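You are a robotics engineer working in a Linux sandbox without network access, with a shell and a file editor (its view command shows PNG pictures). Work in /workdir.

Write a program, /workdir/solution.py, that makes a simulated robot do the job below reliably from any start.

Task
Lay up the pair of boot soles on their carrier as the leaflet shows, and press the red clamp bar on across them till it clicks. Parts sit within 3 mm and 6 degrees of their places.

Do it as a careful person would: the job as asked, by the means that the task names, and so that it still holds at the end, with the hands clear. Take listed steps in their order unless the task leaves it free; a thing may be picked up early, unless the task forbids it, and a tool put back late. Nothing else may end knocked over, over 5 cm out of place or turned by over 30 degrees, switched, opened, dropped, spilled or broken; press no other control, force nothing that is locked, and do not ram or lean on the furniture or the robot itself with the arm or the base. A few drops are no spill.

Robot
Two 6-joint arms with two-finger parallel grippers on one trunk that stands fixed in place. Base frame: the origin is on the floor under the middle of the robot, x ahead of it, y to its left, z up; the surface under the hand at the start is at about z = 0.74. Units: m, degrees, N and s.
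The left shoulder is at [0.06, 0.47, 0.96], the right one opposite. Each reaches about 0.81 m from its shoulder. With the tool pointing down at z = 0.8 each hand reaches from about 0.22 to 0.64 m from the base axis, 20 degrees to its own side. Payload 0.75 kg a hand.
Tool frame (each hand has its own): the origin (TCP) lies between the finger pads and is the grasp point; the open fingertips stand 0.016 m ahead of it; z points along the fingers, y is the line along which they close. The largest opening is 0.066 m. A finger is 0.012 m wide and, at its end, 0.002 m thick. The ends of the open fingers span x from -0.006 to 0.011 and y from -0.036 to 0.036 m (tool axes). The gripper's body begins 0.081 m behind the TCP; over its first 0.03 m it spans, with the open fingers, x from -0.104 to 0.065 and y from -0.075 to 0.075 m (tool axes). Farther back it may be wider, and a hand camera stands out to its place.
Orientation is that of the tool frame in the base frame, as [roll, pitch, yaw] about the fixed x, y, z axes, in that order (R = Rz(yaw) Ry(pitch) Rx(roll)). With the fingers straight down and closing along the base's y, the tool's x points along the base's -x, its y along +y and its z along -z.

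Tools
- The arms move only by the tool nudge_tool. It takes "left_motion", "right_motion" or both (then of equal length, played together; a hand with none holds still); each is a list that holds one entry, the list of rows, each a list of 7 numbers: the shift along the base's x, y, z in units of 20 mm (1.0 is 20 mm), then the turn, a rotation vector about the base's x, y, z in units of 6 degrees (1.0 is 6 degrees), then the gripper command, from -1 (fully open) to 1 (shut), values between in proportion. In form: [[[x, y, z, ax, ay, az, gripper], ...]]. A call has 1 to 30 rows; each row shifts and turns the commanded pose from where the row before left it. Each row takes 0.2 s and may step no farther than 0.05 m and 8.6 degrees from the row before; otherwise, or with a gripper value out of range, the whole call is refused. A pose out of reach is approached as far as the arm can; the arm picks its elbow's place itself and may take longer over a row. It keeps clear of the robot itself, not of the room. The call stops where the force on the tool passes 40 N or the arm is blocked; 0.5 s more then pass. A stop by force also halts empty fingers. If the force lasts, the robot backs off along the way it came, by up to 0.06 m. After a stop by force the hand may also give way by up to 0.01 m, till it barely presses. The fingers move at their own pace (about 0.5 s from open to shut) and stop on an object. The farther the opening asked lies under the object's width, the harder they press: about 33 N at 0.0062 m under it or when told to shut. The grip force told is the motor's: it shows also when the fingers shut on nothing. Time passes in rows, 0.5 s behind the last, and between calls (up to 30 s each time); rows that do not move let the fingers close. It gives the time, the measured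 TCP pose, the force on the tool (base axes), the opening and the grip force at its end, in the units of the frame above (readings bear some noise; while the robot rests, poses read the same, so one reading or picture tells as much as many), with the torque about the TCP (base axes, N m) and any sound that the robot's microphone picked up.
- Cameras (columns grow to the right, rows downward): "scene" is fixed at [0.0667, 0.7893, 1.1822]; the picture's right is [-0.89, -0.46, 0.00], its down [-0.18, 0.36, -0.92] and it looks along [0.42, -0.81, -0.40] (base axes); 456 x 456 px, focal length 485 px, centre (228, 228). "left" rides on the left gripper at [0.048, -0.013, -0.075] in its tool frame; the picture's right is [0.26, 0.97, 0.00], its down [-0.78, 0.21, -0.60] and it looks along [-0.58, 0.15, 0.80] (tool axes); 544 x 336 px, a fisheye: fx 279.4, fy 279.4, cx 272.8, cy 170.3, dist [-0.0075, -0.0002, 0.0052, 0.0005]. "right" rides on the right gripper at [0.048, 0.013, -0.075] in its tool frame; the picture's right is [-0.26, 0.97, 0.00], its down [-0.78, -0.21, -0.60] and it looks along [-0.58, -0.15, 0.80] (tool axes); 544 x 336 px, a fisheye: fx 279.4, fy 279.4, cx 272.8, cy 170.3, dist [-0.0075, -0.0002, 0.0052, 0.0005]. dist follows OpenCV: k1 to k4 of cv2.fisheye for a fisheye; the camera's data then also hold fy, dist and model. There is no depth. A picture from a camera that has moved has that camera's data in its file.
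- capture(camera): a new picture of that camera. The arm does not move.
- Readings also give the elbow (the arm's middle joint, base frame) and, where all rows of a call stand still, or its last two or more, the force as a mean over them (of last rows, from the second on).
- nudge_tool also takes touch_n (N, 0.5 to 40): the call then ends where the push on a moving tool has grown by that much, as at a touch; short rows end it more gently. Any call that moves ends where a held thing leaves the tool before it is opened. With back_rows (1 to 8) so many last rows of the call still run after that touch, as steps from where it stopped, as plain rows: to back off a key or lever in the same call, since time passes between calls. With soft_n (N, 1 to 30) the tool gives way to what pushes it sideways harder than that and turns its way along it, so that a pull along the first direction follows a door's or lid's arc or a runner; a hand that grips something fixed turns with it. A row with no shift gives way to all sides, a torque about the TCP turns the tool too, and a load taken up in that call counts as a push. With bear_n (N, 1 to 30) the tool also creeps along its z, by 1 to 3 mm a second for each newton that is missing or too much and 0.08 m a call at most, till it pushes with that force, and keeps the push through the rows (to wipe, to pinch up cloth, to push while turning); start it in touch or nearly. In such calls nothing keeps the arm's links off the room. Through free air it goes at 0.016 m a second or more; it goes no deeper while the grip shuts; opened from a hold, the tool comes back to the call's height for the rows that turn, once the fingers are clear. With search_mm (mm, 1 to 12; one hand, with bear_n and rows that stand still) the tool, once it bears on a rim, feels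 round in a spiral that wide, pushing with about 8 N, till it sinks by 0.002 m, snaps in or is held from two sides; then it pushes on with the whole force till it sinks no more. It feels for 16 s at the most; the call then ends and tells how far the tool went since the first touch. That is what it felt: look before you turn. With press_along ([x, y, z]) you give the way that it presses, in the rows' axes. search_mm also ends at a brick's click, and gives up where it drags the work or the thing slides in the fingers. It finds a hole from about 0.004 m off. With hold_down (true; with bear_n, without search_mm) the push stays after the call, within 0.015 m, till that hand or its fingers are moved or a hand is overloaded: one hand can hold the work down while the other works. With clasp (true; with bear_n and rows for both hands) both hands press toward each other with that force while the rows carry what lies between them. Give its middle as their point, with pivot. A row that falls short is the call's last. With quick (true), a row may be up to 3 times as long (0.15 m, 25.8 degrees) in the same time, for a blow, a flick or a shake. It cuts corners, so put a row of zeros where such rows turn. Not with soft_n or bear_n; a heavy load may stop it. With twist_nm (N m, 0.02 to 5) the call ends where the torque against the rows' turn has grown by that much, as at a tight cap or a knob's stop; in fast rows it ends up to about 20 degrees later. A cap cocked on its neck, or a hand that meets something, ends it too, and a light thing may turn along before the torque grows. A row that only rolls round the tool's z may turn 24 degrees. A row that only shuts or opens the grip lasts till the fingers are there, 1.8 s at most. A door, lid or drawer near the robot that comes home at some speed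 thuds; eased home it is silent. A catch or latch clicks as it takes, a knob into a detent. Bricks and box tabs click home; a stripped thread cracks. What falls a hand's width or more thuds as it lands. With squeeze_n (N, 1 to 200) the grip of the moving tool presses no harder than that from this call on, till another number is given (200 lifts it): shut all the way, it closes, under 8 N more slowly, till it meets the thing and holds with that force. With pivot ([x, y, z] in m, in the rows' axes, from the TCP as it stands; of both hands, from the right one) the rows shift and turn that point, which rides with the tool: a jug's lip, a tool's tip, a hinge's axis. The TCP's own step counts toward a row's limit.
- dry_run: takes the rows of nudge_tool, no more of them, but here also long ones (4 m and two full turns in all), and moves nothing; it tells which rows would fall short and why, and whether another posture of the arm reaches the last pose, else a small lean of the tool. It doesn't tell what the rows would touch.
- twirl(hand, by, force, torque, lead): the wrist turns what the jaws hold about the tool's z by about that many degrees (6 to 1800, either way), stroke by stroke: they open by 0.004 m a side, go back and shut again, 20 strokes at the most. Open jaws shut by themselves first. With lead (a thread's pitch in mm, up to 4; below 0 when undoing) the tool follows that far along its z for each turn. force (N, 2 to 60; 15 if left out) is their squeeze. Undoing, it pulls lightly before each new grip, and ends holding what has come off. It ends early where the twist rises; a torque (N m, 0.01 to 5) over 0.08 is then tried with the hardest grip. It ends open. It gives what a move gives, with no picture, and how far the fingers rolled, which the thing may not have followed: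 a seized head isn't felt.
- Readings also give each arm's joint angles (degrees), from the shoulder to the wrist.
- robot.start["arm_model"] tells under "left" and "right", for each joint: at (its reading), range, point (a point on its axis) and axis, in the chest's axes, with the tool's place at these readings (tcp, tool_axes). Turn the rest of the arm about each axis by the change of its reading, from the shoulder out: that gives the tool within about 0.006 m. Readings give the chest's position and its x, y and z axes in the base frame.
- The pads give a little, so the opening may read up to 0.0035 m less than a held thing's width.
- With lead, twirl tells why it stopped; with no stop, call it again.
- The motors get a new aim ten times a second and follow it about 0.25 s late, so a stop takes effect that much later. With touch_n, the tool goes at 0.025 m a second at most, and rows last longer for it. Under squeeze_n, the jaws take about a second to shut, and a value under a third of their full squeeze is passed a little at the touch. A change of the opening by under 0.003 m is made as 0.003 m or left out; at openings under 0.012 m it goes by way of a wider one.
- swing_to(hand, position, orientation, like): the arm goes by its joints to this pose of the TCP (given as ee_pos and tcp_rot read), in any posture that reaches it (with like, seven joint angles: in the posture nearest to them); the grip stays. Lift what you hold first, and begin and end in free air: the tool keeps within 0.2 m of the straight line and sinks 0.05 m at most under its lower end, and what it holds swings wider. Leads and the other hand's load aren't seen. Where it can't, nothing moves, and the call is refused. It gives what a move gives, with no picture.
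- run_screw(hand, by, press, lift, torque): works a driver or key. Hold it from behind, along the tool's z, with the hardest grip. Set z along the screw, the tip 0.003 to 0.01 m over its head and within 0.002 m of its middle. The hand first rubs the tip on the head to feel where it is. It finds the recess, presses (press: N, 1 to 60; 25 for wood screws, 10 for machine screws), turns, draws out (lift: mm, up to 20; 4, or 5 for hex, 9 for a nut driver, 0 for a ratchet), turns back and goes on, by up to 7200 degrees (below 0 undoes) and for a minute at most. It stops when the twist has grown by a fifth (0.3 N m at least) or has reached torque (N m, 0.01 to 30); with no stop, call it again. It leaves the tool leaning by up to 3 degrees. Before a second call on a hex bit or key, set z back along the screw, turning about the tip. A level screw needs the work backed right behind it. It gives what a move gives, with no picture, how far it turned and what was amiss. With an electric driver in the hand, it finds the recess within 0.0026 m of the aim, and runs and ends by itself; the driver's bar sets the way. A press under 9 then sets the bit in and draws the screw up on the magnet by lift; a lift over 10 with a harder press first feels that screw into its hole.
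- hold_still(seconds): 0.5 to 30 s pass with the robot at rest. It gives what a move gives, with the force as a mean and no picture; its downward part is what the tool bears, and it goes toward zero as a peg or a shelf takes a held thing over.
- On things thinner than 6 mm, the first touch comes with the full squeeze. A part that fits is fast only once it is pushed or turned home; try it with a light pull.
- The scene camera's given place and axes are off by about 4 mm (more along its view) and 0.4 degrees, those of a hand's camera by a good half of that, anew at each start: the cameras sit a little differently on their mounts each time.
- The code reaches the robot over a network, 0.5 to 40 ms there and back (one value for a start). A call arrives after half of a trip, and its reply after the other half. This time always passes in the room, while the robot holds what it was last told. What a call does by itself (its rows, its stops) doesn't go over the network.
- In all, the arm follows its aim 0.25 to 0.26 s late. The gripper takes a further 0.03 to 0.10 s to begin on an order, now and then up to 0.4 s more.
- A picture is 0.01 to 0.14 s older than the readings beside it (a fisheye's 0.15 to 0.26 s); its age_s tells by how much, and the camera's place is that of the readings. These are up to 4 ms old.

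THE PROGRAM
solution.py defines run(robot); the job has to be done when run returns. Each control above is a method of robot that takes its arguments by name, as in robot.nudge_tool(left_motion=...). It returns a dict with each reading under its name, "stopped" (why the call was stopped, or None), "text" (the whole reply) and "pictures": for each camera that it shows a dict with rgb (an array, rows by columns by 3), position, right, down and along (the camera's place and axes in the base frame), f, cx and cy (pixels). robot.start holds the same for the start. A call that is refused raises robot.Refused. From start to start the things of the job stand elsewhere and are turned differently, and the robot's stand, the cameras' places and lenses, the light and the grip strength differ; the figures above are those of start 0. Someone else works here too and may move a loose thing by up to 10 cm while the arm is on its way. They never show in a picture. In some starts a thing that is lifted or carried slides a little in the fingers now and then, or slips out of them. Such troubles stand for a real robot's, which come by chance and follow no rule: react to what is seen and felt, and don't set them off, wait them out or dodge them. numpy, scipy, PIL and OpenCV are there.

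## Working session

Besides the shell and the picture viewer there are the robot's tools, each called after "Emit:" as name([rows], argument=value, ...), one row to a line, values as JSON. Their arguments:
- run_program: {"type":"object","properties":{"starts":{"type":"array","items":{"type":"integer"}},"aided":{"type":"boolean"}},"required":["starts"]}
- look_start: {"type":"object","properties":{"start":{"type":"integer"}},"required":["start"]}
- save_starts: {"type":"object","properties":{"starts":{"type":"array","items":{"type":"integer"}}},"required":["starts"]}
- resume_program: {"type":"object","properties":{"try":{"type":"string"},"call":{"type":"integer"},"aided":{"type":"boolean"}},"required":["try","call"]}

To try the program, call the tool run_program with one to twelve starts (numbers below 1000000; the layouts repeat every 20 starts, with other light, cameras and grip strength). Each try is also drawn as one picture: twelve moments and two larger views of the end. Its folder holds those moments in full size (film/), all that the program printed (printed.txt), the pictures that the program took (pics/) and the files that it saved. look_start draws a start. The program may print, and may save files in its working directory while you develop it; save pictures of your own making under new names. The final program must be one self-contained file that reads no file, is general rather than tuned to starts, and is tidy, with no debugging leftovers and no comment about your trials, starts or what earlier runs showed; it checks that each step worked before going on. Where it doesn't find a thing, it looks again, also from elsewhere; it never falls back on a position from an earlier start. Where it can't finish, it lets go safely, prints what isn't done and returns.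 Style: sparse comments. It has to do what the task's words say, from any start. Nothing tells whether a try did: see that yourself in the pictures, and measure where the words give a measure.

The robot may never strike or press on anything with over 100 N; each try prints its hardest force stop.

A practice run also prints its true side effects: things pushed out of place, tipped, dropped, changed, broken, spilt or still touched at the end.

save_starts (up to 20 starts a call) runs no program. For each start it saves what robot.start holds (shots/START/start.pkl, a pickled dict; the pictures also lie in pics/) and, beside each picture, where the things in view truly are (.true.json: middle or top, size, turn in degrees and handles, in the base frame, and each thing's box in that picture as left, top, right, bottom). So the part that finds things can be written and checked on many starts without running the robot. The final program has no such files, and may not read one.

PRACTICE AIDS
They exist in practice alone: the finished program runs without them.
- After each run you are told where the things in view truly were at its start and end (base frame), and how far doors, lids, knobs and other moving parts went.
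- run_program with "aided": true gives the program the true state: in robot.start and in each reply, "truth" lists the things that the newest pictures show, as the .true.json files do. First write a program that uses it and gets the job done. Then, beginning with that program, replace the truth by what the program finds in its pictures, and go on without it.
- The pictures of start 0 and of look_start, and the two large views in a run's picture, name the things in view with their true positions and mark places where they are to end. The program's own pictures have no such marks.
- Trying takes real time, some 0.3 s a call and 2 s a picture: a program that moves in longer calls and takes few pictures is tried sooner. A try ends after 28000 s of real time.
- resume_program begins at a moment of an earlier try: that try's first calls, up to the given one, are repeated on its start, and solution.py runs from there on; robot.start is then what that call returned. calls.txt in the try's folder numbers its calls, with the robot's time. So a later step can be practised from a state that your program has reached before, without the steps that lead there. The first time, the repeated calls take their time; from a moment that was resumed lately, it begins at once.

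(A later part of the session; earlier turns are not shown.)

View /workdir/v/all_scene.png

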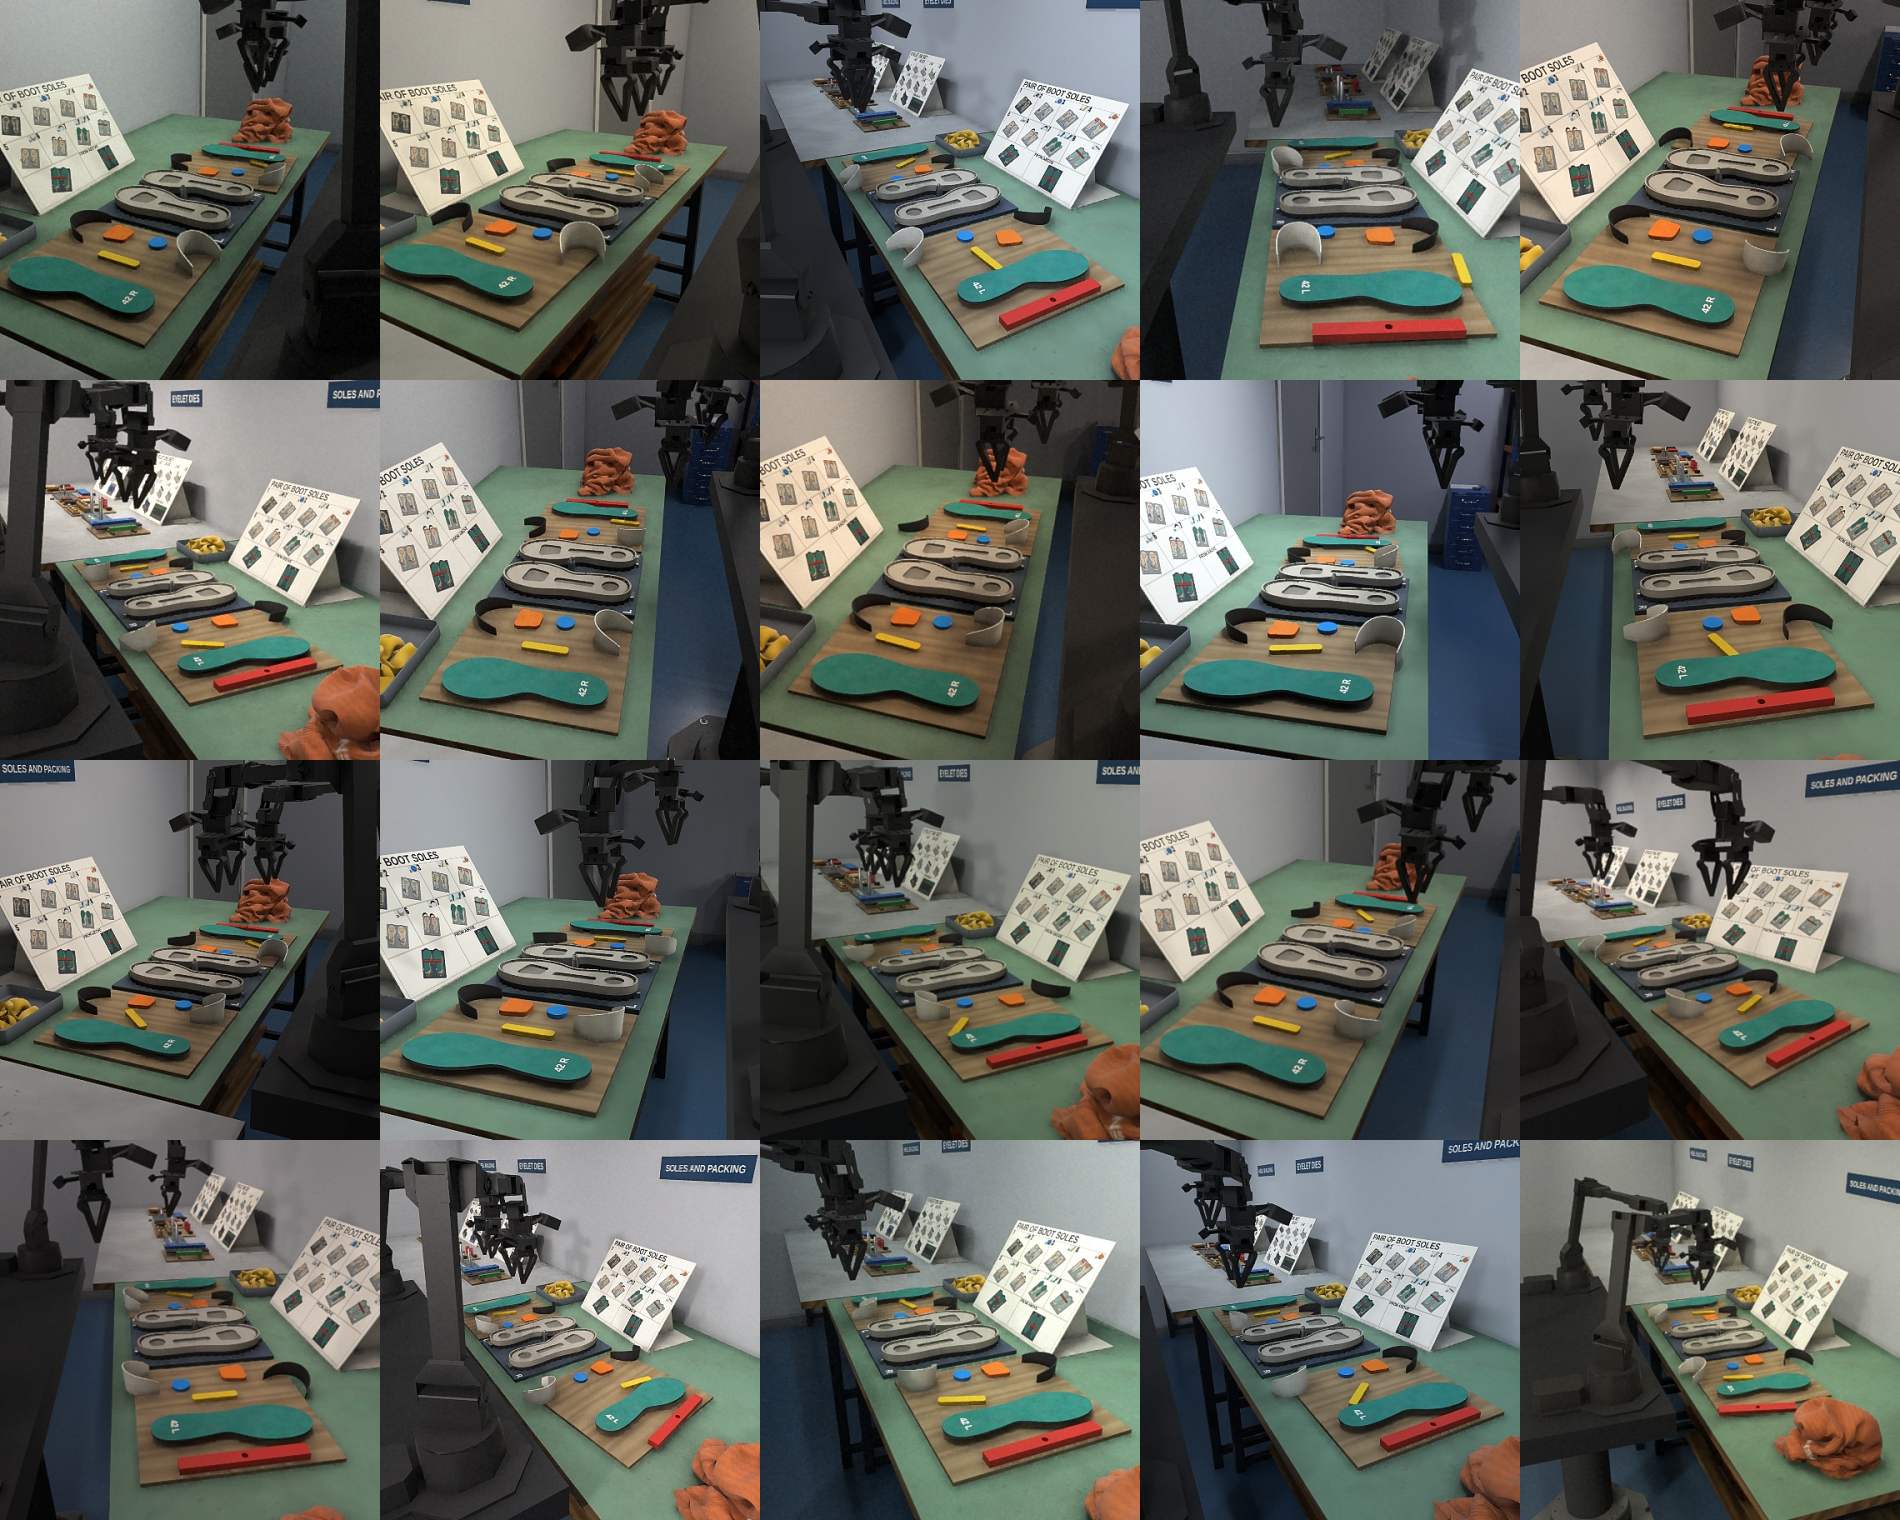

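```bash
cd /workdir && cat > solution.py <<'EOF'
import numpy as np, pickle
from scipy.spatial.transform import Rotation as Rot

def pose(r, h):
    return np.array(r[h+'_ee_pos']), Rot.from_euler('xyz', r[h+'_tcp_rot'], degrees=True)

def run(robot):
    log=[]
    st={'r':robot.start}
    print([k for k in dir(robot) if not k.startswith('_')])
    def go(h,p,R,g=-1):
        p0,R0=pose(st['r'],h)
        d=np.array(p)-p0; w=(R*R0.inv()).as_rotvec(degrees=True)
        n=int(max(np.ceil(np.linalg.norm(d)/0.03),np.ceil(np.linalg.norm(w)/7),1))
        rows=[[*(d/n/0.02),*(w/n/6),g]]*n
        rows=[[float(x) for x in r] for r in rows]
        r=robot.nudge_tool(**{h+'_motion':[rows]})
        st['r']=r
        print('go',h,np.round(p,4),R.as_euler('xyz',degrees=True).round(1),'->',r[h+'_ee_pos'],r[h+'_tcp_rot'],r[h+'_force'],r['stopped'],list(r.get('pictures',{})), r['clock'])
        return r
    def cap(c):
        r=robot.capture(camera=c)
        log.append({k:v for k,v in r.items()})
        return r
    D=Rot.from_euler('xyz',[180,0,180],degrees=True)
    def Ry(a): return Rot.from_euler('y',a,degrees=True)
    def Rz(a): return Rot.from_euler('z',a,degrees=True)
    r=go('right',[0.35,-0.35,1.0],D)
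    print(r['text']); print(list(r.keys()))
    r=go('left',[0.55,0.08,1.0],Ry(-15)*D)
    r=cap('left'); print(r['text']); print(list(r.keys()))
    r=go('left',[0.64,0.1,0.96],Ry(-15)*D); cap('left')
    r=go('left',[0.66,0.0,0.96],Ry(-15)*D); cap('left')
    r=go('left',[0.66,-0.05,0.96],Ry(-15)*D); cap('left')
    r=go('left',[0.40,0.06,0.90],D); cap('left')
    r=go('left',[0.45,0.06,0.85],D); cap('left')
    r=go('left',[0.36,0.06,0.83],D); cap('left')
    r=go('left',[0.56,0.06,0.83],D); cap('left')
    r=go('left',[0.46,0.0,0.85],D); cap('left')
    r=go('left',[0.46,0.0,0.85],D,1); cap('left')
    r=go('left',[0.46,0.0,0.95],Ry(30)*D,-1); cap('left')
    print(robot.dry_run(left_motion=[[[10,0,0,0,0,0,-1],[10,0,0,0,0,0,-1]]]))
    pickle.dump(log,open('log.pkl','wb'))
EOF
```

```text
(no output)
```

Emit:
run_program(starts=[0], aided=true)

```text
start 0: the program ran to its end; ended at 15 s after 24 calls; force stops 0; side effects: none; picture: runs/002_start0/film.png
truly, at the start (base frame, m): sole carrier middle [0.488, 0.0, 0.769], turned -90.0 degrees; heel counter middle [0.35, 0.213, 0.775], turned 71.0 degrees; toe guard middle [0.613, 0.208, 0.766], turned -90.0 degrees; heel cushion middle [0.442, 0.195, 0.754], turned -113.0 degrees; nylon shank middle [0.478, 0.278, 0.754], turned -90.0 degrees; forefoot pad middle [0.533, 0.2, 0.754], turned -90.0 degrees; left insole middle [0.48, -0.39, 0.763], turned -87.0 degrees; heel counter middle [0.334, -0.235, 0.775], turned -85.0 degrees; toe guard middle [0.617, -0.225, 0.766], turned -69.0 degrees; heel cushion middle [0.438, -0.243, 0.754], turned 78.0 degrees; nylon shank middle [0.392, -0.327, 0.754], turned -104.0 degrees; forefoot pad middle [0.515, -0.208, 0.754], turned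 -87.0 degrees; right insole middle [0.487, 0.379, 0.763], turned -90.0 degrees; clamp bar middle [0.485, -0.462, 0.756], turned -177.0 degrees; sole parts board middle [0.477, -0.32, 0.75], turned -87.0 degrees; sole parts board middle [0.488, 0.29, 0.75], turned -90.0 degrees
truly, at the end (base frame, m): sole carrier middle [0.488, 0.0, 0.769], turned -90.0 degrees; heel counter middle [0.35, 0.213, 0.775], turned 71.0 degrees; toe guard middle [0.613, 0.208, 0.766], turned -90.0 degrees; heel cushion middle [0.442, 0.195, 0.754], turned -113.0 degrees; nylon shank middle [0.478, 0.278, 0.754], turned -90.0 degrees; forefoot pad middle [0.533, 0.2, 0.754], turned -90.0 degrees; left insole middle [0.48, -0.39, 0.763], turned -87.0 degrees; heel counter middle [0.334, -0.235, 0.775], turned -85.0 degrees; toe guard middle [0.617, -0.225, 0.766], turned -69.0 degrees; heel cushion middle [0.438, -0.243, 0.754], turned 78.0 degrees; nylon shank middle [0.392, -0.327, 0.754], turned -104.0 degrees; forefoot pad middle [0.515, -0.208, 0.754], turned -87.0 degrees; right insole middle [0.487, 0.379, 0.763], turned -90.0 degrees; clamp bar middle [0.485, -0.462, 0.756], turned -177.0 degrees; sole parts board middle [0.488, 0.29, 0.75], turned -90.0 degrees; sole parts board middle [0.477, -0.32, 0.75], turned -87.0 degrees
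, 'left hand would fall short': 'row 1, 2 (row 1: joint 2 at its end (1 is at the shoulder); short by 0.199 m and 0.0 degrees; no clear posture reaches the last pose from here)', 'truth': [{'name': 'sole carrier', 'centre': [0.488, 0.0, 0.769], 'size': [0.27, 0.33, 0.058], 'yaw': -90.0, 'tilt': 0, 'foot_top_z': [0.74, 0.798]}, {'name': 'heel counter', 'centre': [0.35, 0.213, 0.775], 'size': [0.078, 0.064, 0.052], 'yaw': 71.0, 'tilt': 0, 'foot_top_z': [0.749, 0.801]}, {'name': 'toe guard', 'centre': [0.613, 0.208, 0.766], 'size': [0.098, 0.06, 0.034], 'yaw': -90.0, 'tilt': 0, 'foot_top_z': [0.749, 0.783]}, {'name': 'heel cushion', 'centre': [0.442, 0.195, 0.754], 'size': [0.038, 0.038, 0.01], 'yaw': -113.0, 'tilt': 0, 'foot_top_z': [0.749, 0.759]}, {'name': 'nylon shank', 'centre': [0.478, 0.278, 0.754], 'size': [0.018, 0.09, 0.01], 'yaw': -90.0, 'tilt': 0, 'foot_top_z': [0.749, 0.759]}, {'name': 'forefoot pad', 'centre': [0.533, 0.2, 0.754], 'size': [0.056, 0.052, 0.01], 'yaw': -90.0, 'tilt': 0, 'foot_top_z': [0.749, 0.759]}, {'name': 'left insole', 'centre': [0.48, -0.39, 0.763], 'size': [0.094, 0.281, 0.005], 'yaw': -87.0, 'tilt': 0, 'foot_top_z': [0.761, 0.766]}, {'name': 'heel counter', 'centre': [0.334, -0.235, 0.775], 'size': [0.078, 0.064, 0.052], 'yaw': -85.0, 'tilt': 0, 'foot_top_z': [0.749, 0.801]}, {'name': 'toe guard', 'centre': [0.617, -0.225, 0.766], 'size': [0.098, 0.06, 0.034], 'yaw': -69.0, 'tilt': 0, 'foot_top_z': [0.749, 0.783]}, {'name': 'heel cushion', 'centre': [0.438, -0.243, 0.754], 'size': [0.038, 0.038, 0.01], 'yaw': 78.0, 'tilt': 0, 'foot_top_z': [0.749, 0.759]}, {'name': 'nylon shank', 'centre': [0.392, -0.327, 0.754], 'size': [0.018, 0.09, 0.01], 'yaw': -104.0, 'tilt': 0, 'foot_top_z': [0.749, 0.759]}, {'name': 'forefoot pad', 'centre': [0.515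, -0.208, 0.754], 'size': [0.056, 0.052, 0.01], 'yaw': -87.0, 'tilt': 0, 'foot_top_z': [0.749, 0.759]}, {'name': 'right insole', 'centre': [0.487, 0.379, 0.763], 'size': [0.094, 0.281, 0.005], 'yaw': -90.0, 'tilt': 0, 'foot_top_z': [0.761, 0.766]}, {'name': 'clamp bar', 'centre': [0.485, -0.462, 0.756], 'size': [0.21, 0.024, 0.014], 'yaw': -177.0, 'tilt': 0, 'foot_top_z': [0.749, 0.763]}, {'name': 'sole parts board', 'centre': [0.488, 0.29, 0.75], 'size': [0.28, 0.33, 0.021], 'yaw': -90.0, 'tilt': 0, 'foot_top_z': [0.74, 0.761]}, {'name': 'sole parts board', 'centre': [0.477, -0.32, 0.75], 'size': [0.32, 0.33, 0.021], 'yaw': -87.0, 'tilt': 0, 'foot_top_z': [0.74, 0.761]}], 'pictures': {}}
```

```bash
cd /workdir && ls -R runs/002_start0 | head -80; cut -c1-700 runs/002_start0/printed.txt; cat runs/002_start0/calls.txt | cut -c1-200
```

```text
runs/002_start0:
calls.txt
film
film.png
log.pkl
pics
printed.txt
solution.py

runs/002_start0/film:
00_0s.png
01_0s.png
02_6s.png
03_6s.png
04_6s.png
05_6s.png
06_12s.png
07_12s.png
08_12s.png
09_12s.png
10_15s.png
11_15s.png

runs/002_start0/pics:
000_left.json
000_left.png
000_right.json
000_right.png
000_scene.json
000_scene.png
003_left.json
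003_left.png
005_left.json
005_left.png
008_left.json
008_left.png
010_left.json
010_left.png
012_left.json
012_left.png
014_left.json
014_left.png
016_left.json
016_left.png
019_left.json
019_left.png
021_left.json
021_left.png
023_left.json
023_left.png
025_left.json
025_left.png
['Refused', 'start']
go right [ 0.35 -0.35  1.  ] [180.   0. 180.] -> [0.351, -0.3475, 0.9991] [-179.9, -0.8, 179.9] [3.3, 0.8, 0.8] None [] 1.7
clock: 1.7
left_ee_pos: [0.2742, 0.0953, 1.0823]
left_tcp_rot: [179.3, -0.3, 179.9]
left_force: [-1.5, 2.8, -0.6]
left_wrist_torque: [-0.1, -0.05, -0.01]
left_finger_gap: 0.066
left_gripper_force: 0.1
left_joint angles: [60.3, 15.7, 0.0, 64.8, 0.0, 100.3, 60.2]
left_elbow: [0.129, 0.3501, 1.233]
right_ee_pos: [0.351, -0.3475, 0.9991]
right_tcp_rot: [-179.9, -0.8, 179.9]
right_force: [3.3, 0.8, 0.8]
right_wrist_torque: [-0.02, 0.08, -0.04]
right_finger_gap: 0.066
right_gripper_force: 0.1
right_joint angles: [22.7, -6.4, 0.0, 109.1, 0.3, 78.2, 22.6]
right_elbow: [0.084, -0.46, 1.2649]
right joints allow a turn about the tool's z of: [150.0, -190.0]
chest position: [0.0001, -0.0, 0.96]
chest axes: [[1.0, 0.0, 0.0], [0.0, 1.0, 0.0], [0.0, 0.0, 1.0]]
['stopped', 'text', 'clock', 'left_ee_pos', 'left_tcp_rot', 'left_force', 'left_wrist_torque', 'left_finger_gap', 'left_gripper_force', 'left_joint angles', 'left_elbow', 'right_ee_pos', 'right_tcp_rot', 'right_force', 'right_wrist_torque', 'right_finger_gap', 'right_gripper_force', 'right_joint angles', 'right_elbow', "right joints allow a turn about the tool's z of", 'chest position', 'chest axes', 'truth', 'pictures']
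go left [0.55 0.08 1.  ] [180.  15. 180.] -> [0.4947, 0.0833, 1.0144] [-179.5, 11.7, 179.6] [-3.4, 3.1, -1.5] None [] 4.0
taken
['stopped', 'text', 'taken', 'truth', 'pictures']
go left [0.64 0.1  0.96] [180.  15. 180.] -> [0.498, 0.0844, 1.0128] [-179.5, 11.8, 179.7] [-3.1, 2.3, -0.9] None [] 4.8
go left [0.66 0.   0.96] [180.  15. 180.] -> [0.4986, 0.0841, 1.0144] [-179.2, 12.0, 179.7] [-1.3, 1.5, -0.3] None [] 5.5
go left [ 0.66 -0.05  0.96] [180.  15. 180.] -> [0.4985, 0.0842, 1.0136] [-179.3, 12.0, 179.7] [-1.9, 1.9, 0.7] None [] 6.2
go left [0.4  0.06 0.9 ] [180.   0. 180.] -> [0.4012, 0.0655, 0.8821] [178.0, -1.0, -179.8] [4.4, -5.2, -0.8] None [] 8.0
go left [0.45 0.06 0.85] [180.   0. 180.] -> [0.4457, 0.0603, 0.8687] [-178.9, 0.9, -179.9] [-3.5, 3.7, -0.2] None [] 8.9
go left [0.36 0.06 0.83] [180.   0. 180.] -> [0.3621, 0.0618, 0.8132] [178.9, -0.9, 179.9] [3.3, -3.7, -2.0] None [] 10.3
go left [0.56 0.06 0.83] [180.   0. 180.] -> [0.5039, 0.0545, 0.8513] [-177.7, 1.8, -179.7] [-5.0, 5.1, 2.1] None [] 12.1
go left [0.46 0.   0.85] [180.   0. 180.] -> [0.4986, 0.054, 0.8437] [-178.6, 0.9, -179.7] [-2.6, 1.8, 0.6] None [] 12.8
go left [0.46 0.   0.85] [180.   0. 180.] -> [0.4967, 0.0452, 0.8586] [-177.5, 2.1, -179.7] [-0.9, 0.0, 1.9] None [] 14.0
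go left [0.46 0.   0.95] [180. -30. 180.] -> [0.4938, 0.047, 0.8469] [-178.4, 1.0, -179.7] [-0.3, 0.6, -0.4] None [] 15.3
{'stopped': None, 'text': 'left hand would fall short: row 1, 2 (row 1: joint 2 at its end (1 is at the shoulder); short by 0.199 m and 0.0 degrees; no clear posture reaches the last pose from here)', 'left hand would fall short': 'row 1, 2 (row 1: joint 2 at its end (1 is at the shoulder); short by 0.199 m and 0.0 degrees; no clear posture reaches the last pose from here)', 'truth': [{'name': 'sole carrier', 'centre': [0.488, 0.0, 0.769], 'size': [0.27, 0.33, 0.058], 'yaw': -90.0, 'tilt': 0, 'foot_top_z': [0.74, 0.798]}, {'name': 'heel counter', 'centre': [0.35, 0.213, 0.775], 'size': [0.078, 0.064, 0.052], 'yaw': 71.0, 'tilt': 0, 'foot_top_z': [0.749, 0.801]}, {'name': 'toe guard', 'centre
1 1.7 s nudge_tool
2 4.0 s nudge_tool
3 4.1 s capture
4 4.8 s nudge_tool
5 4.8 s capture
6 5.5 s nudge_tool
7 5.5 s capture
8 6.2 s nudge_tool
9 6.3 s capture
10 8.0 s nudge_tool
11 8.0 s capture
12 8.9 s nudge_tool
13 9.0 s capture
14 10.3 s nudge_tool
15 10.3 s capture
16 12.1 s nudge_tool
17 12.1 s capture
18 12.8 s nudge_tool
19 12.8 s capture
20 14.0 s nudge_tool
21 14.1 s capture
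22 15.3 s nudge_tool
23 15.3 s capture
24 15.3 s dry_run
```

View /workdir/runs/002_start0/film.png

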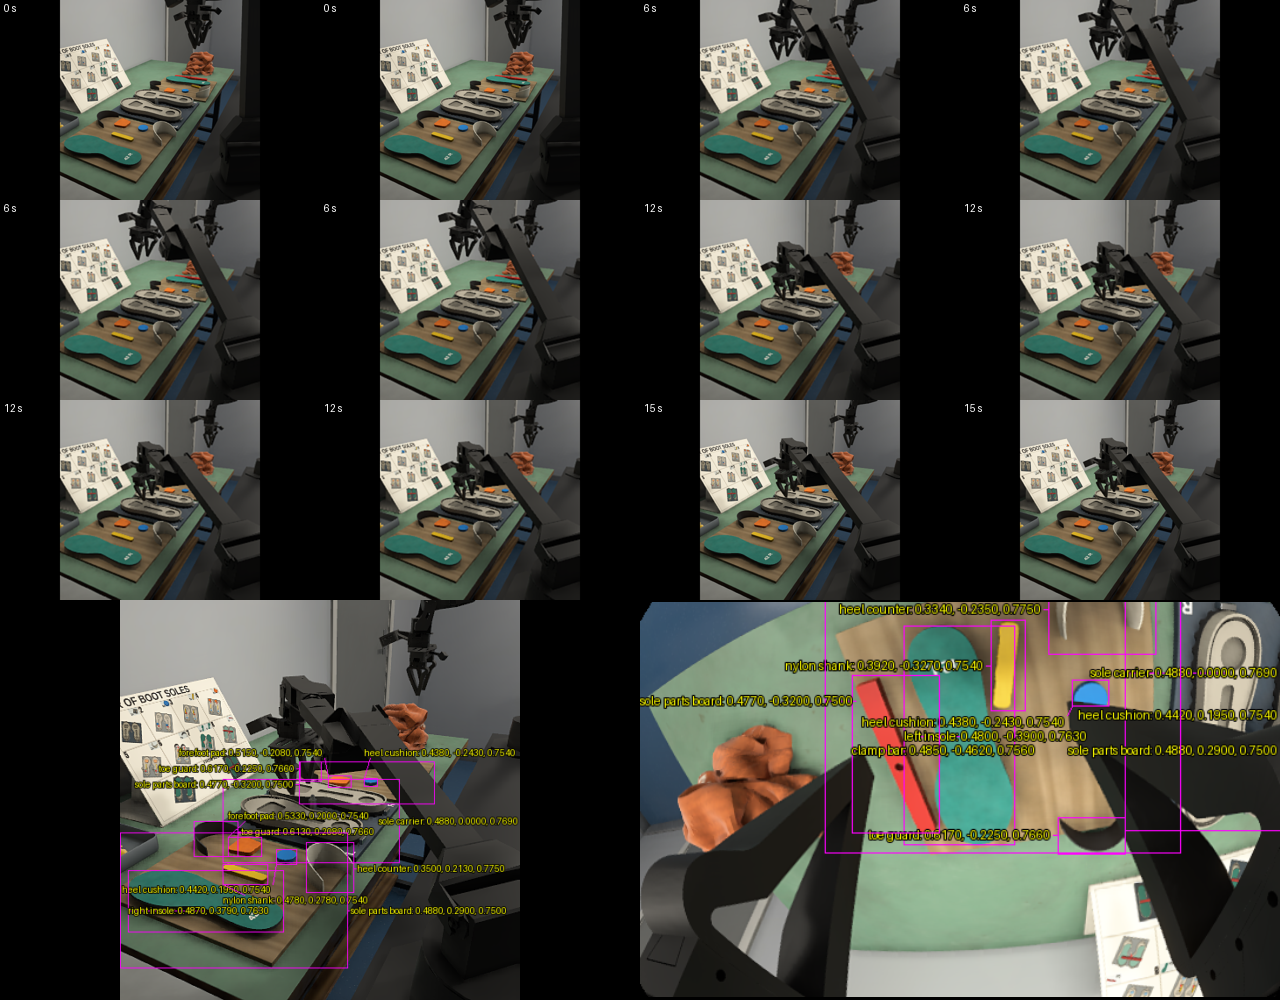

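```bash
cd /workdir && python3 -c "
import pickle,json,numpy as np
for s in range(20):
    d=pickle.load(open(f'shots/{s}/start.pkl','rb'))
    m=d['arm_model']
    th=[t for c in ['scene','left','right'] for t in json.load(open(f'shots/{s}/pics/000_{c}.true.json'))['things']]
    car=[t for t in th if t['name']=='sole carrier'][0]
    print(s, d['chest position'], m['left']['point'][1], m['right']['point'][1], 'car',car['centre'], d['left_ee_pos'], d['right_ee_pos'], d['left_tcp_rot'], d['pictures']['scene']['position'], d['pictures']['left']['f'],d['pictures']['left']['cx'], d['pictures']['left']['rgb'].shape, d['pictures']['scene']['f'])
"
python3 -c "
import cv2, numpy as np
ims=[cv2.imread(f'runs/002_start0/pics/{n:03d}_left.png') for n in [3,12,14,16,19,23]]
ims=[cv2.resize(i,None,fx=1.7,fy=1.7,interpolation=cv2.INTER_CUBIC) for i in ims]
cv2.imwrite('v/a.png', np.vstack([np.hstack(ims[i*2:i*2+2]) for i in range(3)]))
"
```

```text
0 [0.0001, -0.0, 0.96] [0.06, 0.47, 0.0] [0.06, -0.47, 0.0] car [0.488, 0.0, 0.769] [0.2744, 0.095, 1.082] [0.3719, -0.1906, 1.0184] [179.4, -0.3, 179.9] [0.0667 0.7893 1.1822] 279.4 272.8 (336, 544, 3) 484.9
1 [0.0001, -0.0, 0.96] [0.06, 0.47, 0.0] [0.06, -0.47, 0.0] car [0.538, -0.05, 0.769] [0.3442, 0.085, 1.0008] [0.4035, -0.2174, 1.0053] [179.4, -0.3, 180.0] [0.0862 0.7503 1.1063] 279.4 272.8 (336, 544, 3) 497.9
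2 [-0.0001, 0.0001, 0.9599] [0.06, 0.47, 0.0] [0.06, -0.47, 0.0] car [0.488, 0.0, 0.769] [0.3271, 0.1362, 1.0027] [0.2628, -0.123, 1.0767] [179.4, -0.4, 180.0] [ 0.0893 -0.8252  1.2209] 279.4 272.8 (336, 544, 3) 452.7
3 [0.0001, 0.0001, 0.96] [0.06, 0.47, 0.0] [0.06, -0.47, 0.0] car [0.488, 0.1, 0.769] [0.3547, 0.2989, 1.0934] [0.3482, -0.0625, 0.9891] [179.7, -0.3, 179.9] [ 0.3855 -0.8431  1.1802] 279.4 272.8 (336, 544, 3) 533.2
4 [-0.0, 0.0001, 0.9601] [0.06, 0.47, 0.0] [0.06, -0.47, 0.0] car [0.488, -0.05, 0.769] [0.3414, 0.0934, 1.0274] [0.3138, -0.1633, 1.0399] [179.4, -0.5, 179.9] [0.2284 0.7811 1.2605] 279.4 272.8 (336, 544, 3) 532.7
5 [0.0, 0.0001, 0.9599] [0.06, 0.47, 0.0] [0.06, -0.47, 0.0] car [0.488, 0.05, 0.769] [0.3597, 0.2139, 1.0525] [0.3297, -0.1295, 1.0508] [179.6, -0.5, 180.0] [ 0.0017 -1.1313  1.2279] 279.4 272.8 (336, 544, 3) 626.4
6 [-0.0, -0.0002, 0.9599] [0.06, 0.47, 0.0] [0.06, -0.47, 0.0] car [0.538, 0.05, 0.769] [0.3273, 0.1359, 1.0386] [0.2662, -0.1146, 1.0652] [179.3, -0.4, 179.9] [0.3483 0.8913 1.2778] 279.4 272.8 (336, 544, 3) 497.7
7 [0.0002, 0.0, 0.9601] [0.06, 0.47, 0.0] [0.06, -0.47, 0.0] car [0.438, 0.0, 0.769] [0.3319, 0.1251, 1.0512] [0.2694, -0.1078, 1.0712] [179.3, -0.4, -180.0] [0.2113 0.8347 1.2632] 279.4 272.8 (336, 544, 3) 503.5
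8 [0.0001, 0.0001, 0.9602] [0.06, 0.47, 0.0] [0.06, -0.47, 0.0] car [0.538, 0.0, 0.769] [0.3356, 0.1138, 1.0308] [0.3348, -0.1149, 1.0526] [179.4, -0.4, 180.0] [0.3569 0.9002 1.1205] 279.4 272.8 (336, 544, 3) 518.3
9 [0.0001, 0.0002, 0.9601] [0.06, 0.47, 0.0] [0.06, -0.47, 0.0] car [0.488, 0.0, 0.769] [0.2746, 0.093, 1.0718] [0.3192, -0.1534, 1.0229] [179.4, -0.3, 179.9] [ 0.3257 -0.9159  1.178 ] 279.4 272.8 (336, 544, 3) 525.8
10 [0.0, 0.0001, 0.9599] [0.06, 0.47, 0.0] [0.06, -0.47, 0.0] car [0.488, 0.05, 0.769] [0.3651, 0.2044, 1.0328] [0.3401, -0.0972, 0.9948] [179.5, -0.4, -180.0] [0.0134 1.1956 1.2407] 279.4 272.8 (336, 544, 3) 626.4
11 [-0.0, -0.0001, 0.96] [0.06, 0.47, 0.0] [0.06, -0.47, 0.0] car [0.488, 0.0, 0.769] [0.3896, 0.1513, 0.9618] [0.3187, -0.1538, 1.0392] [179.5, -0.5, 180.0] [0.2038 0.871  1.0968] 279.4 272.8 (336, 544, 3) 532.9
12 [0.0001, 0.0001, 0.9599] [0.06, 0.47, 0.0] [0.06, -0.47, 0.0] car [0.488, 0.0, 0.769] [0.3681, 0.199, 1.0106] [0.3271, -0.1356, 1.0444] [179.4, -0.6, -180.0] [-0.0095 -1.1682  1.2466] 279.4 272.8 (336, 544, 3) 626.4
13 [0.0, -0.0001, 0.96] [0.06, 0.47, 0.0] [0.06, -0.47, 0.0] car [0.538, 0.0, 0.769] [0.3303, 0.1279, 0.9824] [0.2686, -0.1088, 1.0641] [179.3, -0.5, 179.9] [0.1999 0.8176 1.2071] 279.4 272.8 (336, 544, 3) 517.6
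14 [-0.0, -0.0, 0.9601] [0.06, 0.47, 0.0] [0.06, -0.47, 0.0] car [0.488, -0.1, 0.769] [0.3422, 0.0913, 1.0024] [0.4518, -0.3494, 1.0052] [179.4, -0.4, 179.9] [ 0.0365 -0.9633  1.1153] 279.4 272.8 (336, 544, 3) 444.0
15 [-0.0001, -0.0001, 0.96] [0.06, 0.47, 0.0] [0.06, -0.47, 0.0] car [0.488, 0.1, 0.769] [0.4565, 0.3526, 1.0295] [0.2777, -0.0822, 1.0644] [179.8, -0.7, 179.9] [ 0.3258 -0.8077  1.2047] 279.4 272.8 (336, 544, 3) 478.0
16 [0.0, 0.0001, 0.9601] [0.06, 0.47, 0.0] [0.06, -0.47, 0.0] car [0.438, -0.05, 0.769] [0.3402, 0.0998, 1.0292] [0.32, -0.1518, 1.025] [179.4, -0.4, 180.0] [-0.0157 -0.9067  1.2671] 279.4 272.8 (336, 544, 3) 412.4
17 [-0.0002, -0.0001, 0.9602] [0.06, 0.47, 0.0] [0.06, -0.47, 0.0] car [0.588, -0.05, 0.769] [0.3873, 0.157, 0.9613] [0.3799, -0.1743, 0.9865] [179.5, -0.6, 180.0] [ 0.2601 -0.9501  1.1669] 279.4 272.8 (336, 544, 3) 488.9
18 [-0.0, 0.0001, 0.96] [0.06, 0.47, 0.0] [0.06, -0.47, 0.0] car [0.538, 0.05, 0.769] [0.3556, 0.2207, 1.07] [0.3364, -0.1093, 0.9888] [179.6, -0.5, -180.0] [ 0.1598 -0.8361  1.1549] 279.4 272.8 (336, 544, 3) 452.5
19 [0.0001, 0.0, 0.9601] [0.06, 0.47, 0.0] [0.06, -0.47, 0.0] car [0.488, -0.05, 0.769] [0.3325, 0.121, 0.9891] [0.3771, -0.1799, 1.0081] [179.5, -0.5, 179.9] [-0.0999 -1.6209  1.4685] 279.4 272.8 (336, 544, 3) 626.4
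```

View /workdir/v/a.png

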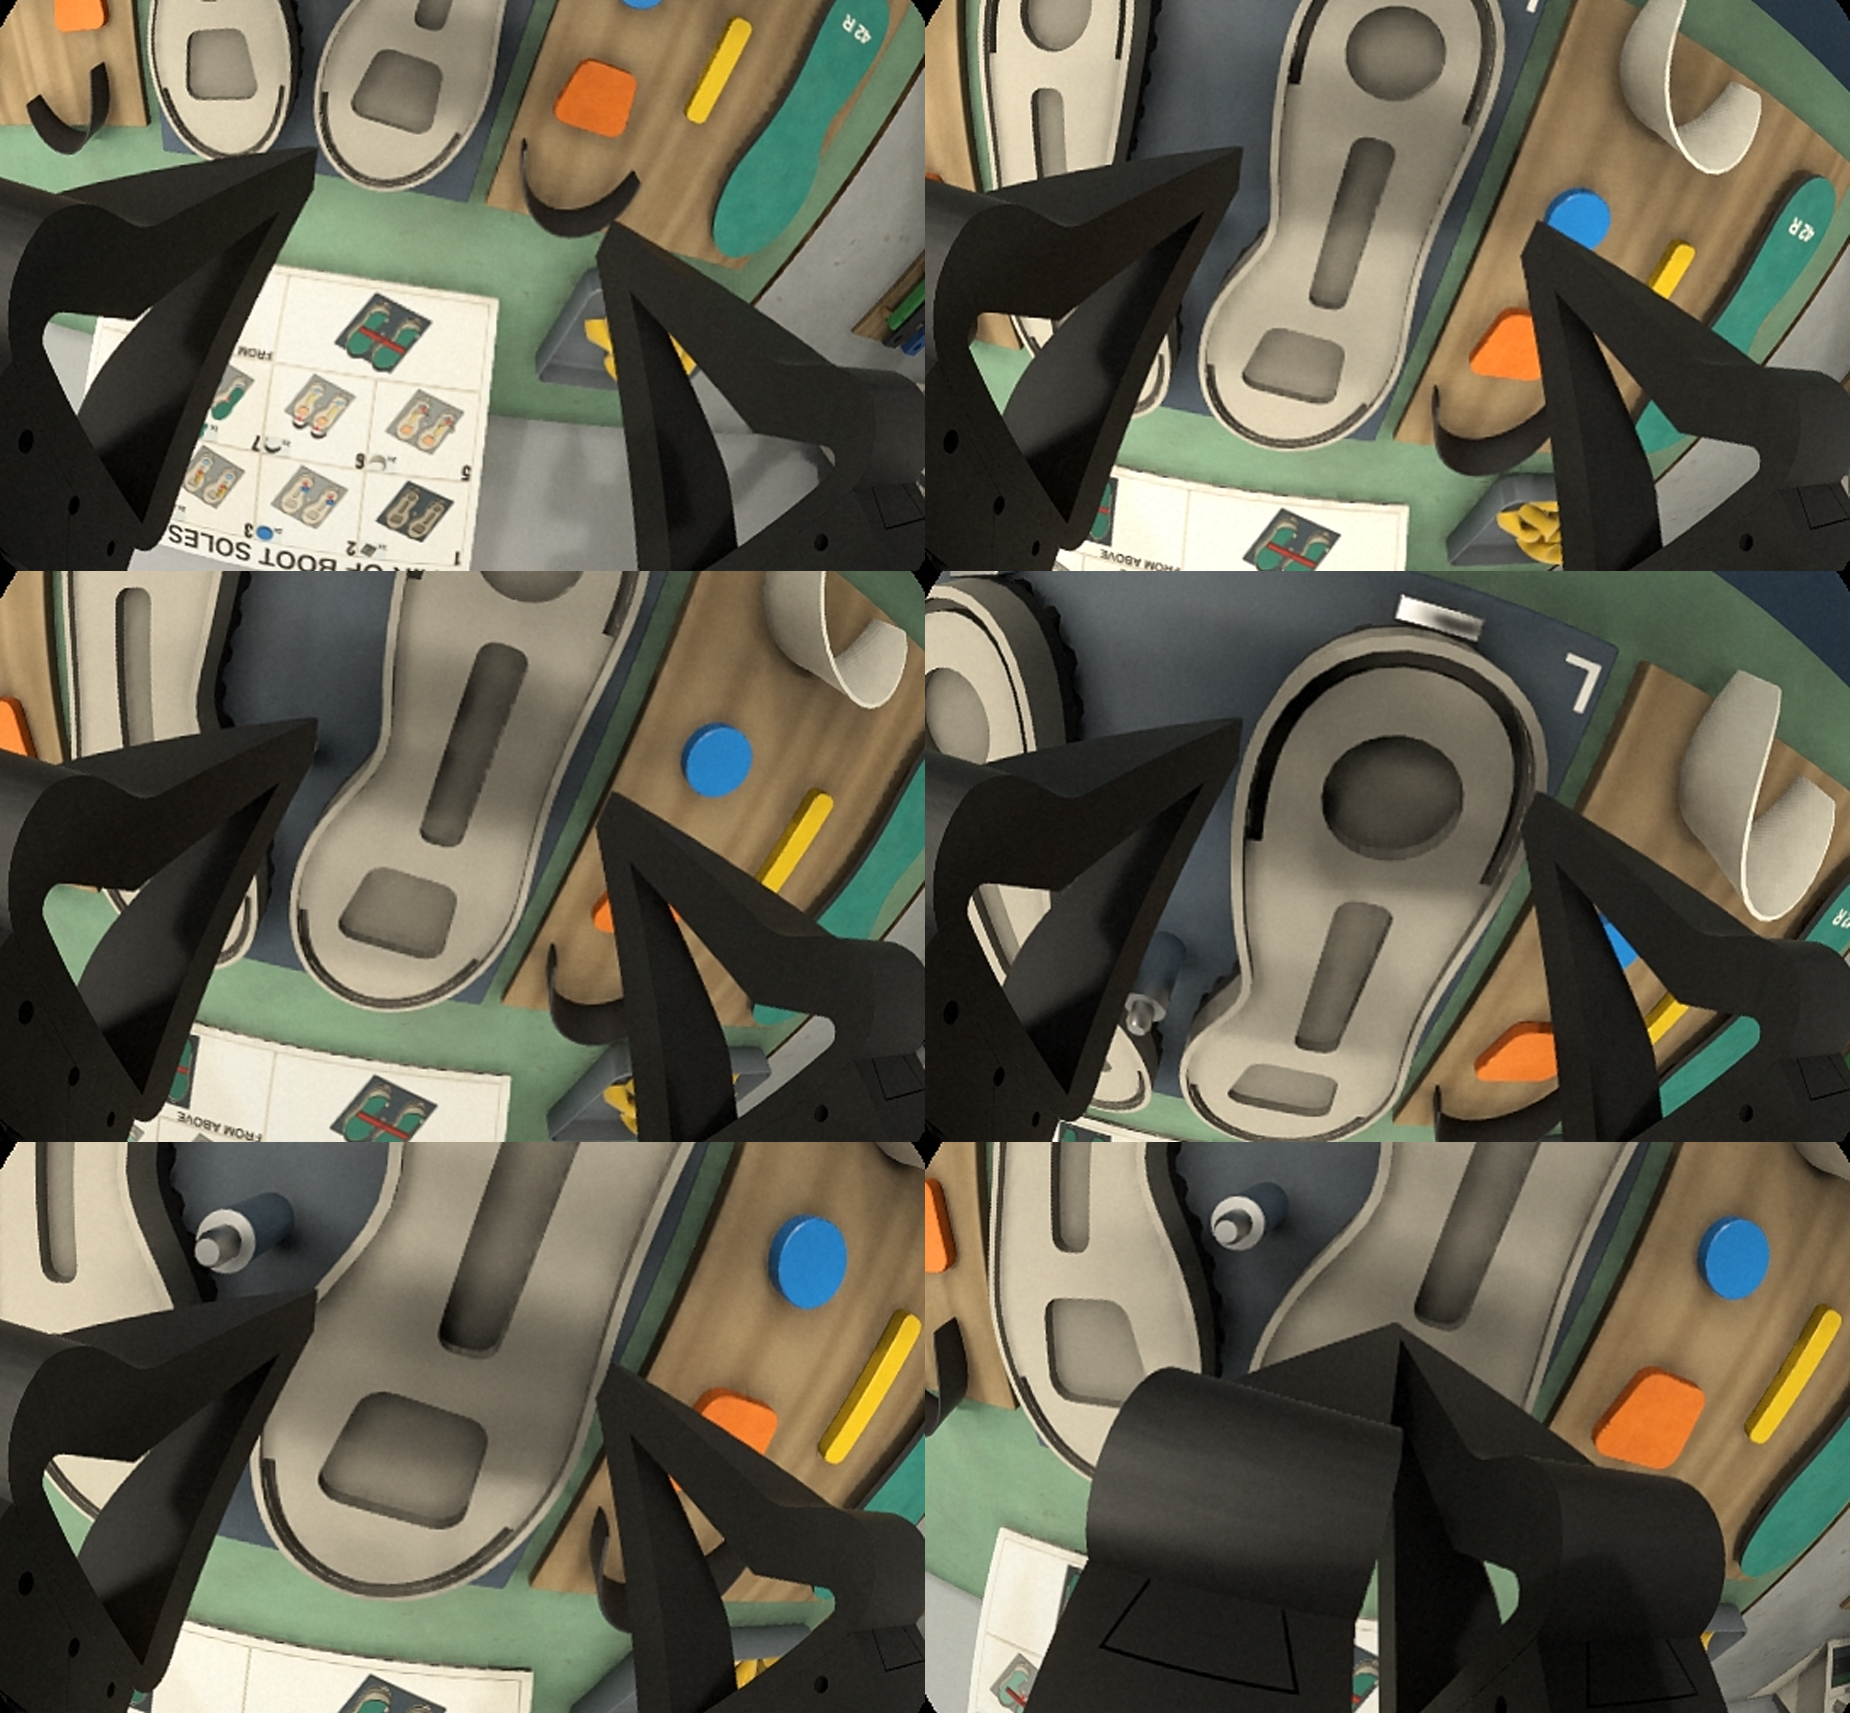

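```bash
cd /workdir && cat > kin0.py <<'EOF'
import pickle, numpy as np
from scipy.spatial.transform import Rotation as Rot
np.set_printoptions(precision=4,suppress=True,linewidth=160)
def fk(m,q):
    T=np.eye(4)
    for i in range(7):
        a=np.array(m['axis'][i]); 
        if not a.any(): continue
        a=a/np.linalg.norm(a); p=np.array(m['point'][i])
        R=Rot.from_rotvec(a*np.radians(q[i]-m['at'][i])).as_matrix()
        A=np.eye(4);A[:3,:3]=R;A[:3,3]=p-R@p
        T=T@A
    return T
for s in [0,1,5,17]:
  d=pickle.load(open(f'shots/{s}/start.pkl','rb'))
  for h in ['left','right']:
    m=d['arm_model'][h]
    q=np.zeros(7)
    print(s,h)
    for i in range(7):
        qq=np.array(m['at'],float); qq[:i]=0
        T=fk(m,qq)
        if s in(0,): print(i,(T@np.r_[m['point'][i],1])[:3],T[:3,:3]@m['axis'][i])
    T=fk(m,q); print('tcp',(T@np.r_[m['tcp'],1])[:3], (T[:3,:3]@np.array(m['tool_axes']).T).T.ravel())
m=pickle.load(open(f'shots/0/start.pkl','rb'))['arm_model']['right']
T=fk(m,[22.7, -6.4, 0.0, 109.1, 0.3, 78.2, 22.6]); print(T@np.r_[m['tcp'],1], Rot.from_matrix(T[:3,:3]@np.array(m['tool_axes']).T).as_euler('xyz',degrees=True))
EOF
python3 kin0.py
```

```text
0 left
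0 [ 0.06   0.47  -0.048] [ 0.  0. -1.]
1 [0.06 0.47 0.  ] [0. 1. 0.]
2 [ 0.06  0.47 -0.  ] [0. 0. 0.]
3 [0.1196 0.47   0.3   ] [ 0.  1. -0.]
4 [0.1196 0.47   0.5   ] [-0.0001 -0.     -0.9999]
5 [0.1196 0.47   0.6001] [ 0.      1.     -0.0001]
6 [0.1197 0.47   0.7049] [-0.     -0.0001 -1.    ]
tcp [0.1196 0.47   0.7999] [ 1.     -0.0009  0.0008  0.0009  1.     -0.0001 -0.0008  0.0001  1.    ]
0 right
0 [ 0.06   -0.47   -0.0481] [0. 0. 1.]
1 [ 0.06 -0.47  0.  ] [0. 1. 0.]
2 [ 0.06 -0.47 -0.  ] [0. 0. 0.]
3 [ 0.1195 -0.47    0.3   ] [0. 1. 0.]
4 [ 0.1196 -0.47    0.5   ] [-0.0001 -0.      1.    ]
5 [ 0.1196 -0.47    0.6001] [ 0.      1.0001 -0.    ]
6 [ 0.1197 -0.47    0.7048] [-0.0001  0.      1.    ]
tcp [ 0.1195 -0.47    0.7998] [ 1.      0.0007  0.0009 -0.0007  1.     -0.     -0.0009  0.      1.    ]
1 left
tcp [0.1194 0.47   0.7996] [ 1.     -0.0007  0.0008  0.0007  1.      0.0001 -0.0008 -0.0001  1.    ]
1 right
tcp [ 0.1195 -0.47    0.7997] [ 1.      0.0006  0.0009 -0.0006  1.     -0.0001 -0.0009  0.0001  1.    ]
5 left
tcp [0.1195 0.47   0.7998] [ 1.     -0.0007  0.0008  0.0006  1.      0.     -0.0008 -0.      1.    ]
5 right
tcp [ 0.1195 -0.47    0.7997] [ 1.      0.0009  0.001  -0.0008  1.      0.0001 -0.001  -0.0001  1.    ]
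17 left
tcp [0.1194 0.4701 0.7997] [ 1.     -0.001   0.0009  0.001   1.      0.     -0.0009 -0.      1.    ]
17 right
tcp [ 0.1196 -0.47    0.7998] [ 1.      0.0005  0.0007 -0.0006  1.     -0.0001 -0.0007  0.0001  1.0001]
[ 0.3505 -0.3474  0.0391  1.    ] [-179.9248   -0.8939  179.9922]
```

```bash
cd /workdir && mkdir -p dev && cat > dev/kin.py <<'EOF'
import numpy as np
from scipy.spatial.transform import Rotation as Rot

SHOULDER = {'left': np.array([0.06, 0.47, 0.96]), 'right': np.array([0.06, -0.47, 0.96])}
UPPER, FORE, HAND = np.hypot(0.05955, 0.3), 0.3, 0.1998
KINK = np.arctan2(0.05955, 0.3)
def Rx(a): return Rot.from_euler('x', a, degrees=True).as_matrix()
def Ry(a): return Rot.from_euler('y', a, degrees=True).as_matrix()
def Rz(a): return Rot.from_euler('z', a, degrees=True).as_matrix()
def mk(R, p):
    T = np.eye(4); T[:3, :3] = R; T[:3, 3] = p
    return T
def fk(h, q):
    R1 = Rz(q[0]); a = np.radians(q[1]) + KINK; b = np.radians(q[1] + q[2])
    W = SHOULDER[h] + R1 @ np.array([UPPER*np.sin(a) + FORE*np.sin(b), 0, UPPER*np.cos(a) + FORE*np.cos(b)])
    R = R1 @ Ry(q[1] + q[2]) @ Rz(q[3]) @ Ry(q[4]) @ Rz(q[5])
    return mk(R, W + HAND*R[:, 2])
def ik(h, T):
    W = T[:3, 3] - HAND*T[:3, 2] - SHOULDER[h]
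    q1 = np.degrees(np.arctan2(W[1], W[0])); r = np.hypot(W[0], W[1])
    c = (r*r + W[2]**2 - UPPER**2 - FORE**2)/(2*UPPER*FORE)
    if abs(c) > 1: return None
    e = np.arccos(c)
    a = np.arctan2(r, W[2]) - np.arctan2(FORE*np.sin(e), UPPER + FORE*np.cos(e))
    q2, q3 = np.degrees(a - KINK), np.degrees(e + KINK)
    M = (Rz(q1) @ Ry(q2 + q3)).T @ T[:3, :3]
    return np.array([q1, q2, q3, np.degrees(np.arctan2(M[1, 2], M[0, 2])), np.degrees(np.arccos(np.clip(M[2, 2], -1, 1))), np.degrees(np.arctan2(M[2, 1], -M[2, 0]))])
def tool(r, h):
    return mk(Rot.from_euler('xyz', r[h+'_tcp_rot'], degrees=True).as_matrix(), r[h+'_ee_pos'])
def joints(r, h):
    q = np.array(r[h+'_joint angles'])[[0, 1, 3, 4, 5, 6]]
    return q*([-1, 1, 1, -1, 1, -1] if h == 'left' else 1)
DOWN = np.diag([-1., 1, -1])
def lean(h, p, tilt, spin=0):
    az = np.degrees(np.arctan2(p[1]-SHOULDER[h][1], p[0]-SHOULDER[h][0]))
    return mk(Rz(az) @ Ry(-tilt) @ Rz(spin) @ DOWN, p)
EOF
cat > dev/base.py <<'EOF'
import pickle
class Bot:
    def __init__(s, robot):
        s.robot=robot; s.r=robot.start; s.cmd={h:tool(s.r,h) for h in SHOULDER}; s.g={h:-1 for h in SHOULDER}; s.log=[]
    def go(s,h,T,g=None,still=0,step=0.03,**kw):
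        if g is not None: s.g[h]=g
        C=s.cmd[h]; d=T[:3,3]-C[:3,3]; w=Rot.from_matrix(T[:3,:3]@C[:3,:3].T).as_rotvec(degrees=True)
        n=int(max(np.ceil(np.linalg.norm(d)/step),np.ceil(np.linalg.norm(w)/7),1))
        rows=[[float(x) for x in [*(d/n/0.02),*(w/n/6),s.g[h]]]]*n+[[0,0,0,0,0,0,s.g[h]]]*still
        r=s.robot.nudge_tool(**{h+'_motion':[rows]},**kw); r.pop('truth',None)
        s.r=r; s.cmd[h]=T.copy(); s.log.append(('go',h,T.copy(),r))
        M=tool(r,h); qc=ik(h,T)
        print('go',h,T[:3,3].round(4),'err',((M[:3,3]-T[:3,3])*1000).round(1),'q',joints(r,h),'dq',None if qc is None else (ik(h,M)-qc).round(2),r[h+'_force'],r['stopped'] or '',r['clock'])
        return r
    def cap(s,c):
        r=s.robot.capture(camera=c); s.log.append(('cap',c,r['pictures'][c],s.r,r.get('truth')))
    def save(s): pickle.dump(s.log,open('log.pkl','wb'))
def sh(T,d):
    T=T.copy(); T[:3,3]+=d; return T
EOF
cat > dev/e1.py <<'EOF'
def run(robot):
    np.set_printoptions(suppress=True,linewidth=200)
    b=Bot(robot); h='left'
    b.go('right',mk(DOWN,[0.3,-0.4,1.0]))
    T=lean(h,[0.42,0.1,0.90],10)
    b.go(h,T)
    for i in range(3): b.go(h,T)
    for ax in [2,0,1]:
        d=np.zeros(3); d[ax]=0.002
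        for i in range(10): T=sh(T,d); b.go(h,T)
        for i in range(20): T=sh(T,-d); b.go(h,T)
        for i in range(10): T=sh(T,d); b.go(h,T)
    for p,t in [([0.66,0.10,0.93],55),([0.68,0.12,0.90],55),([0.66,0.06,0.90],55)]:
        b.go(h,lean(h,p,t),still=2); b.cap(h)
    b.go(h,lean(h,[0.4,0.2,1.0],10))
    b.save()
EOF
cat dev/kin.py dev/base.py dev/e1.py > solution.py
```

```text
(no output)
```

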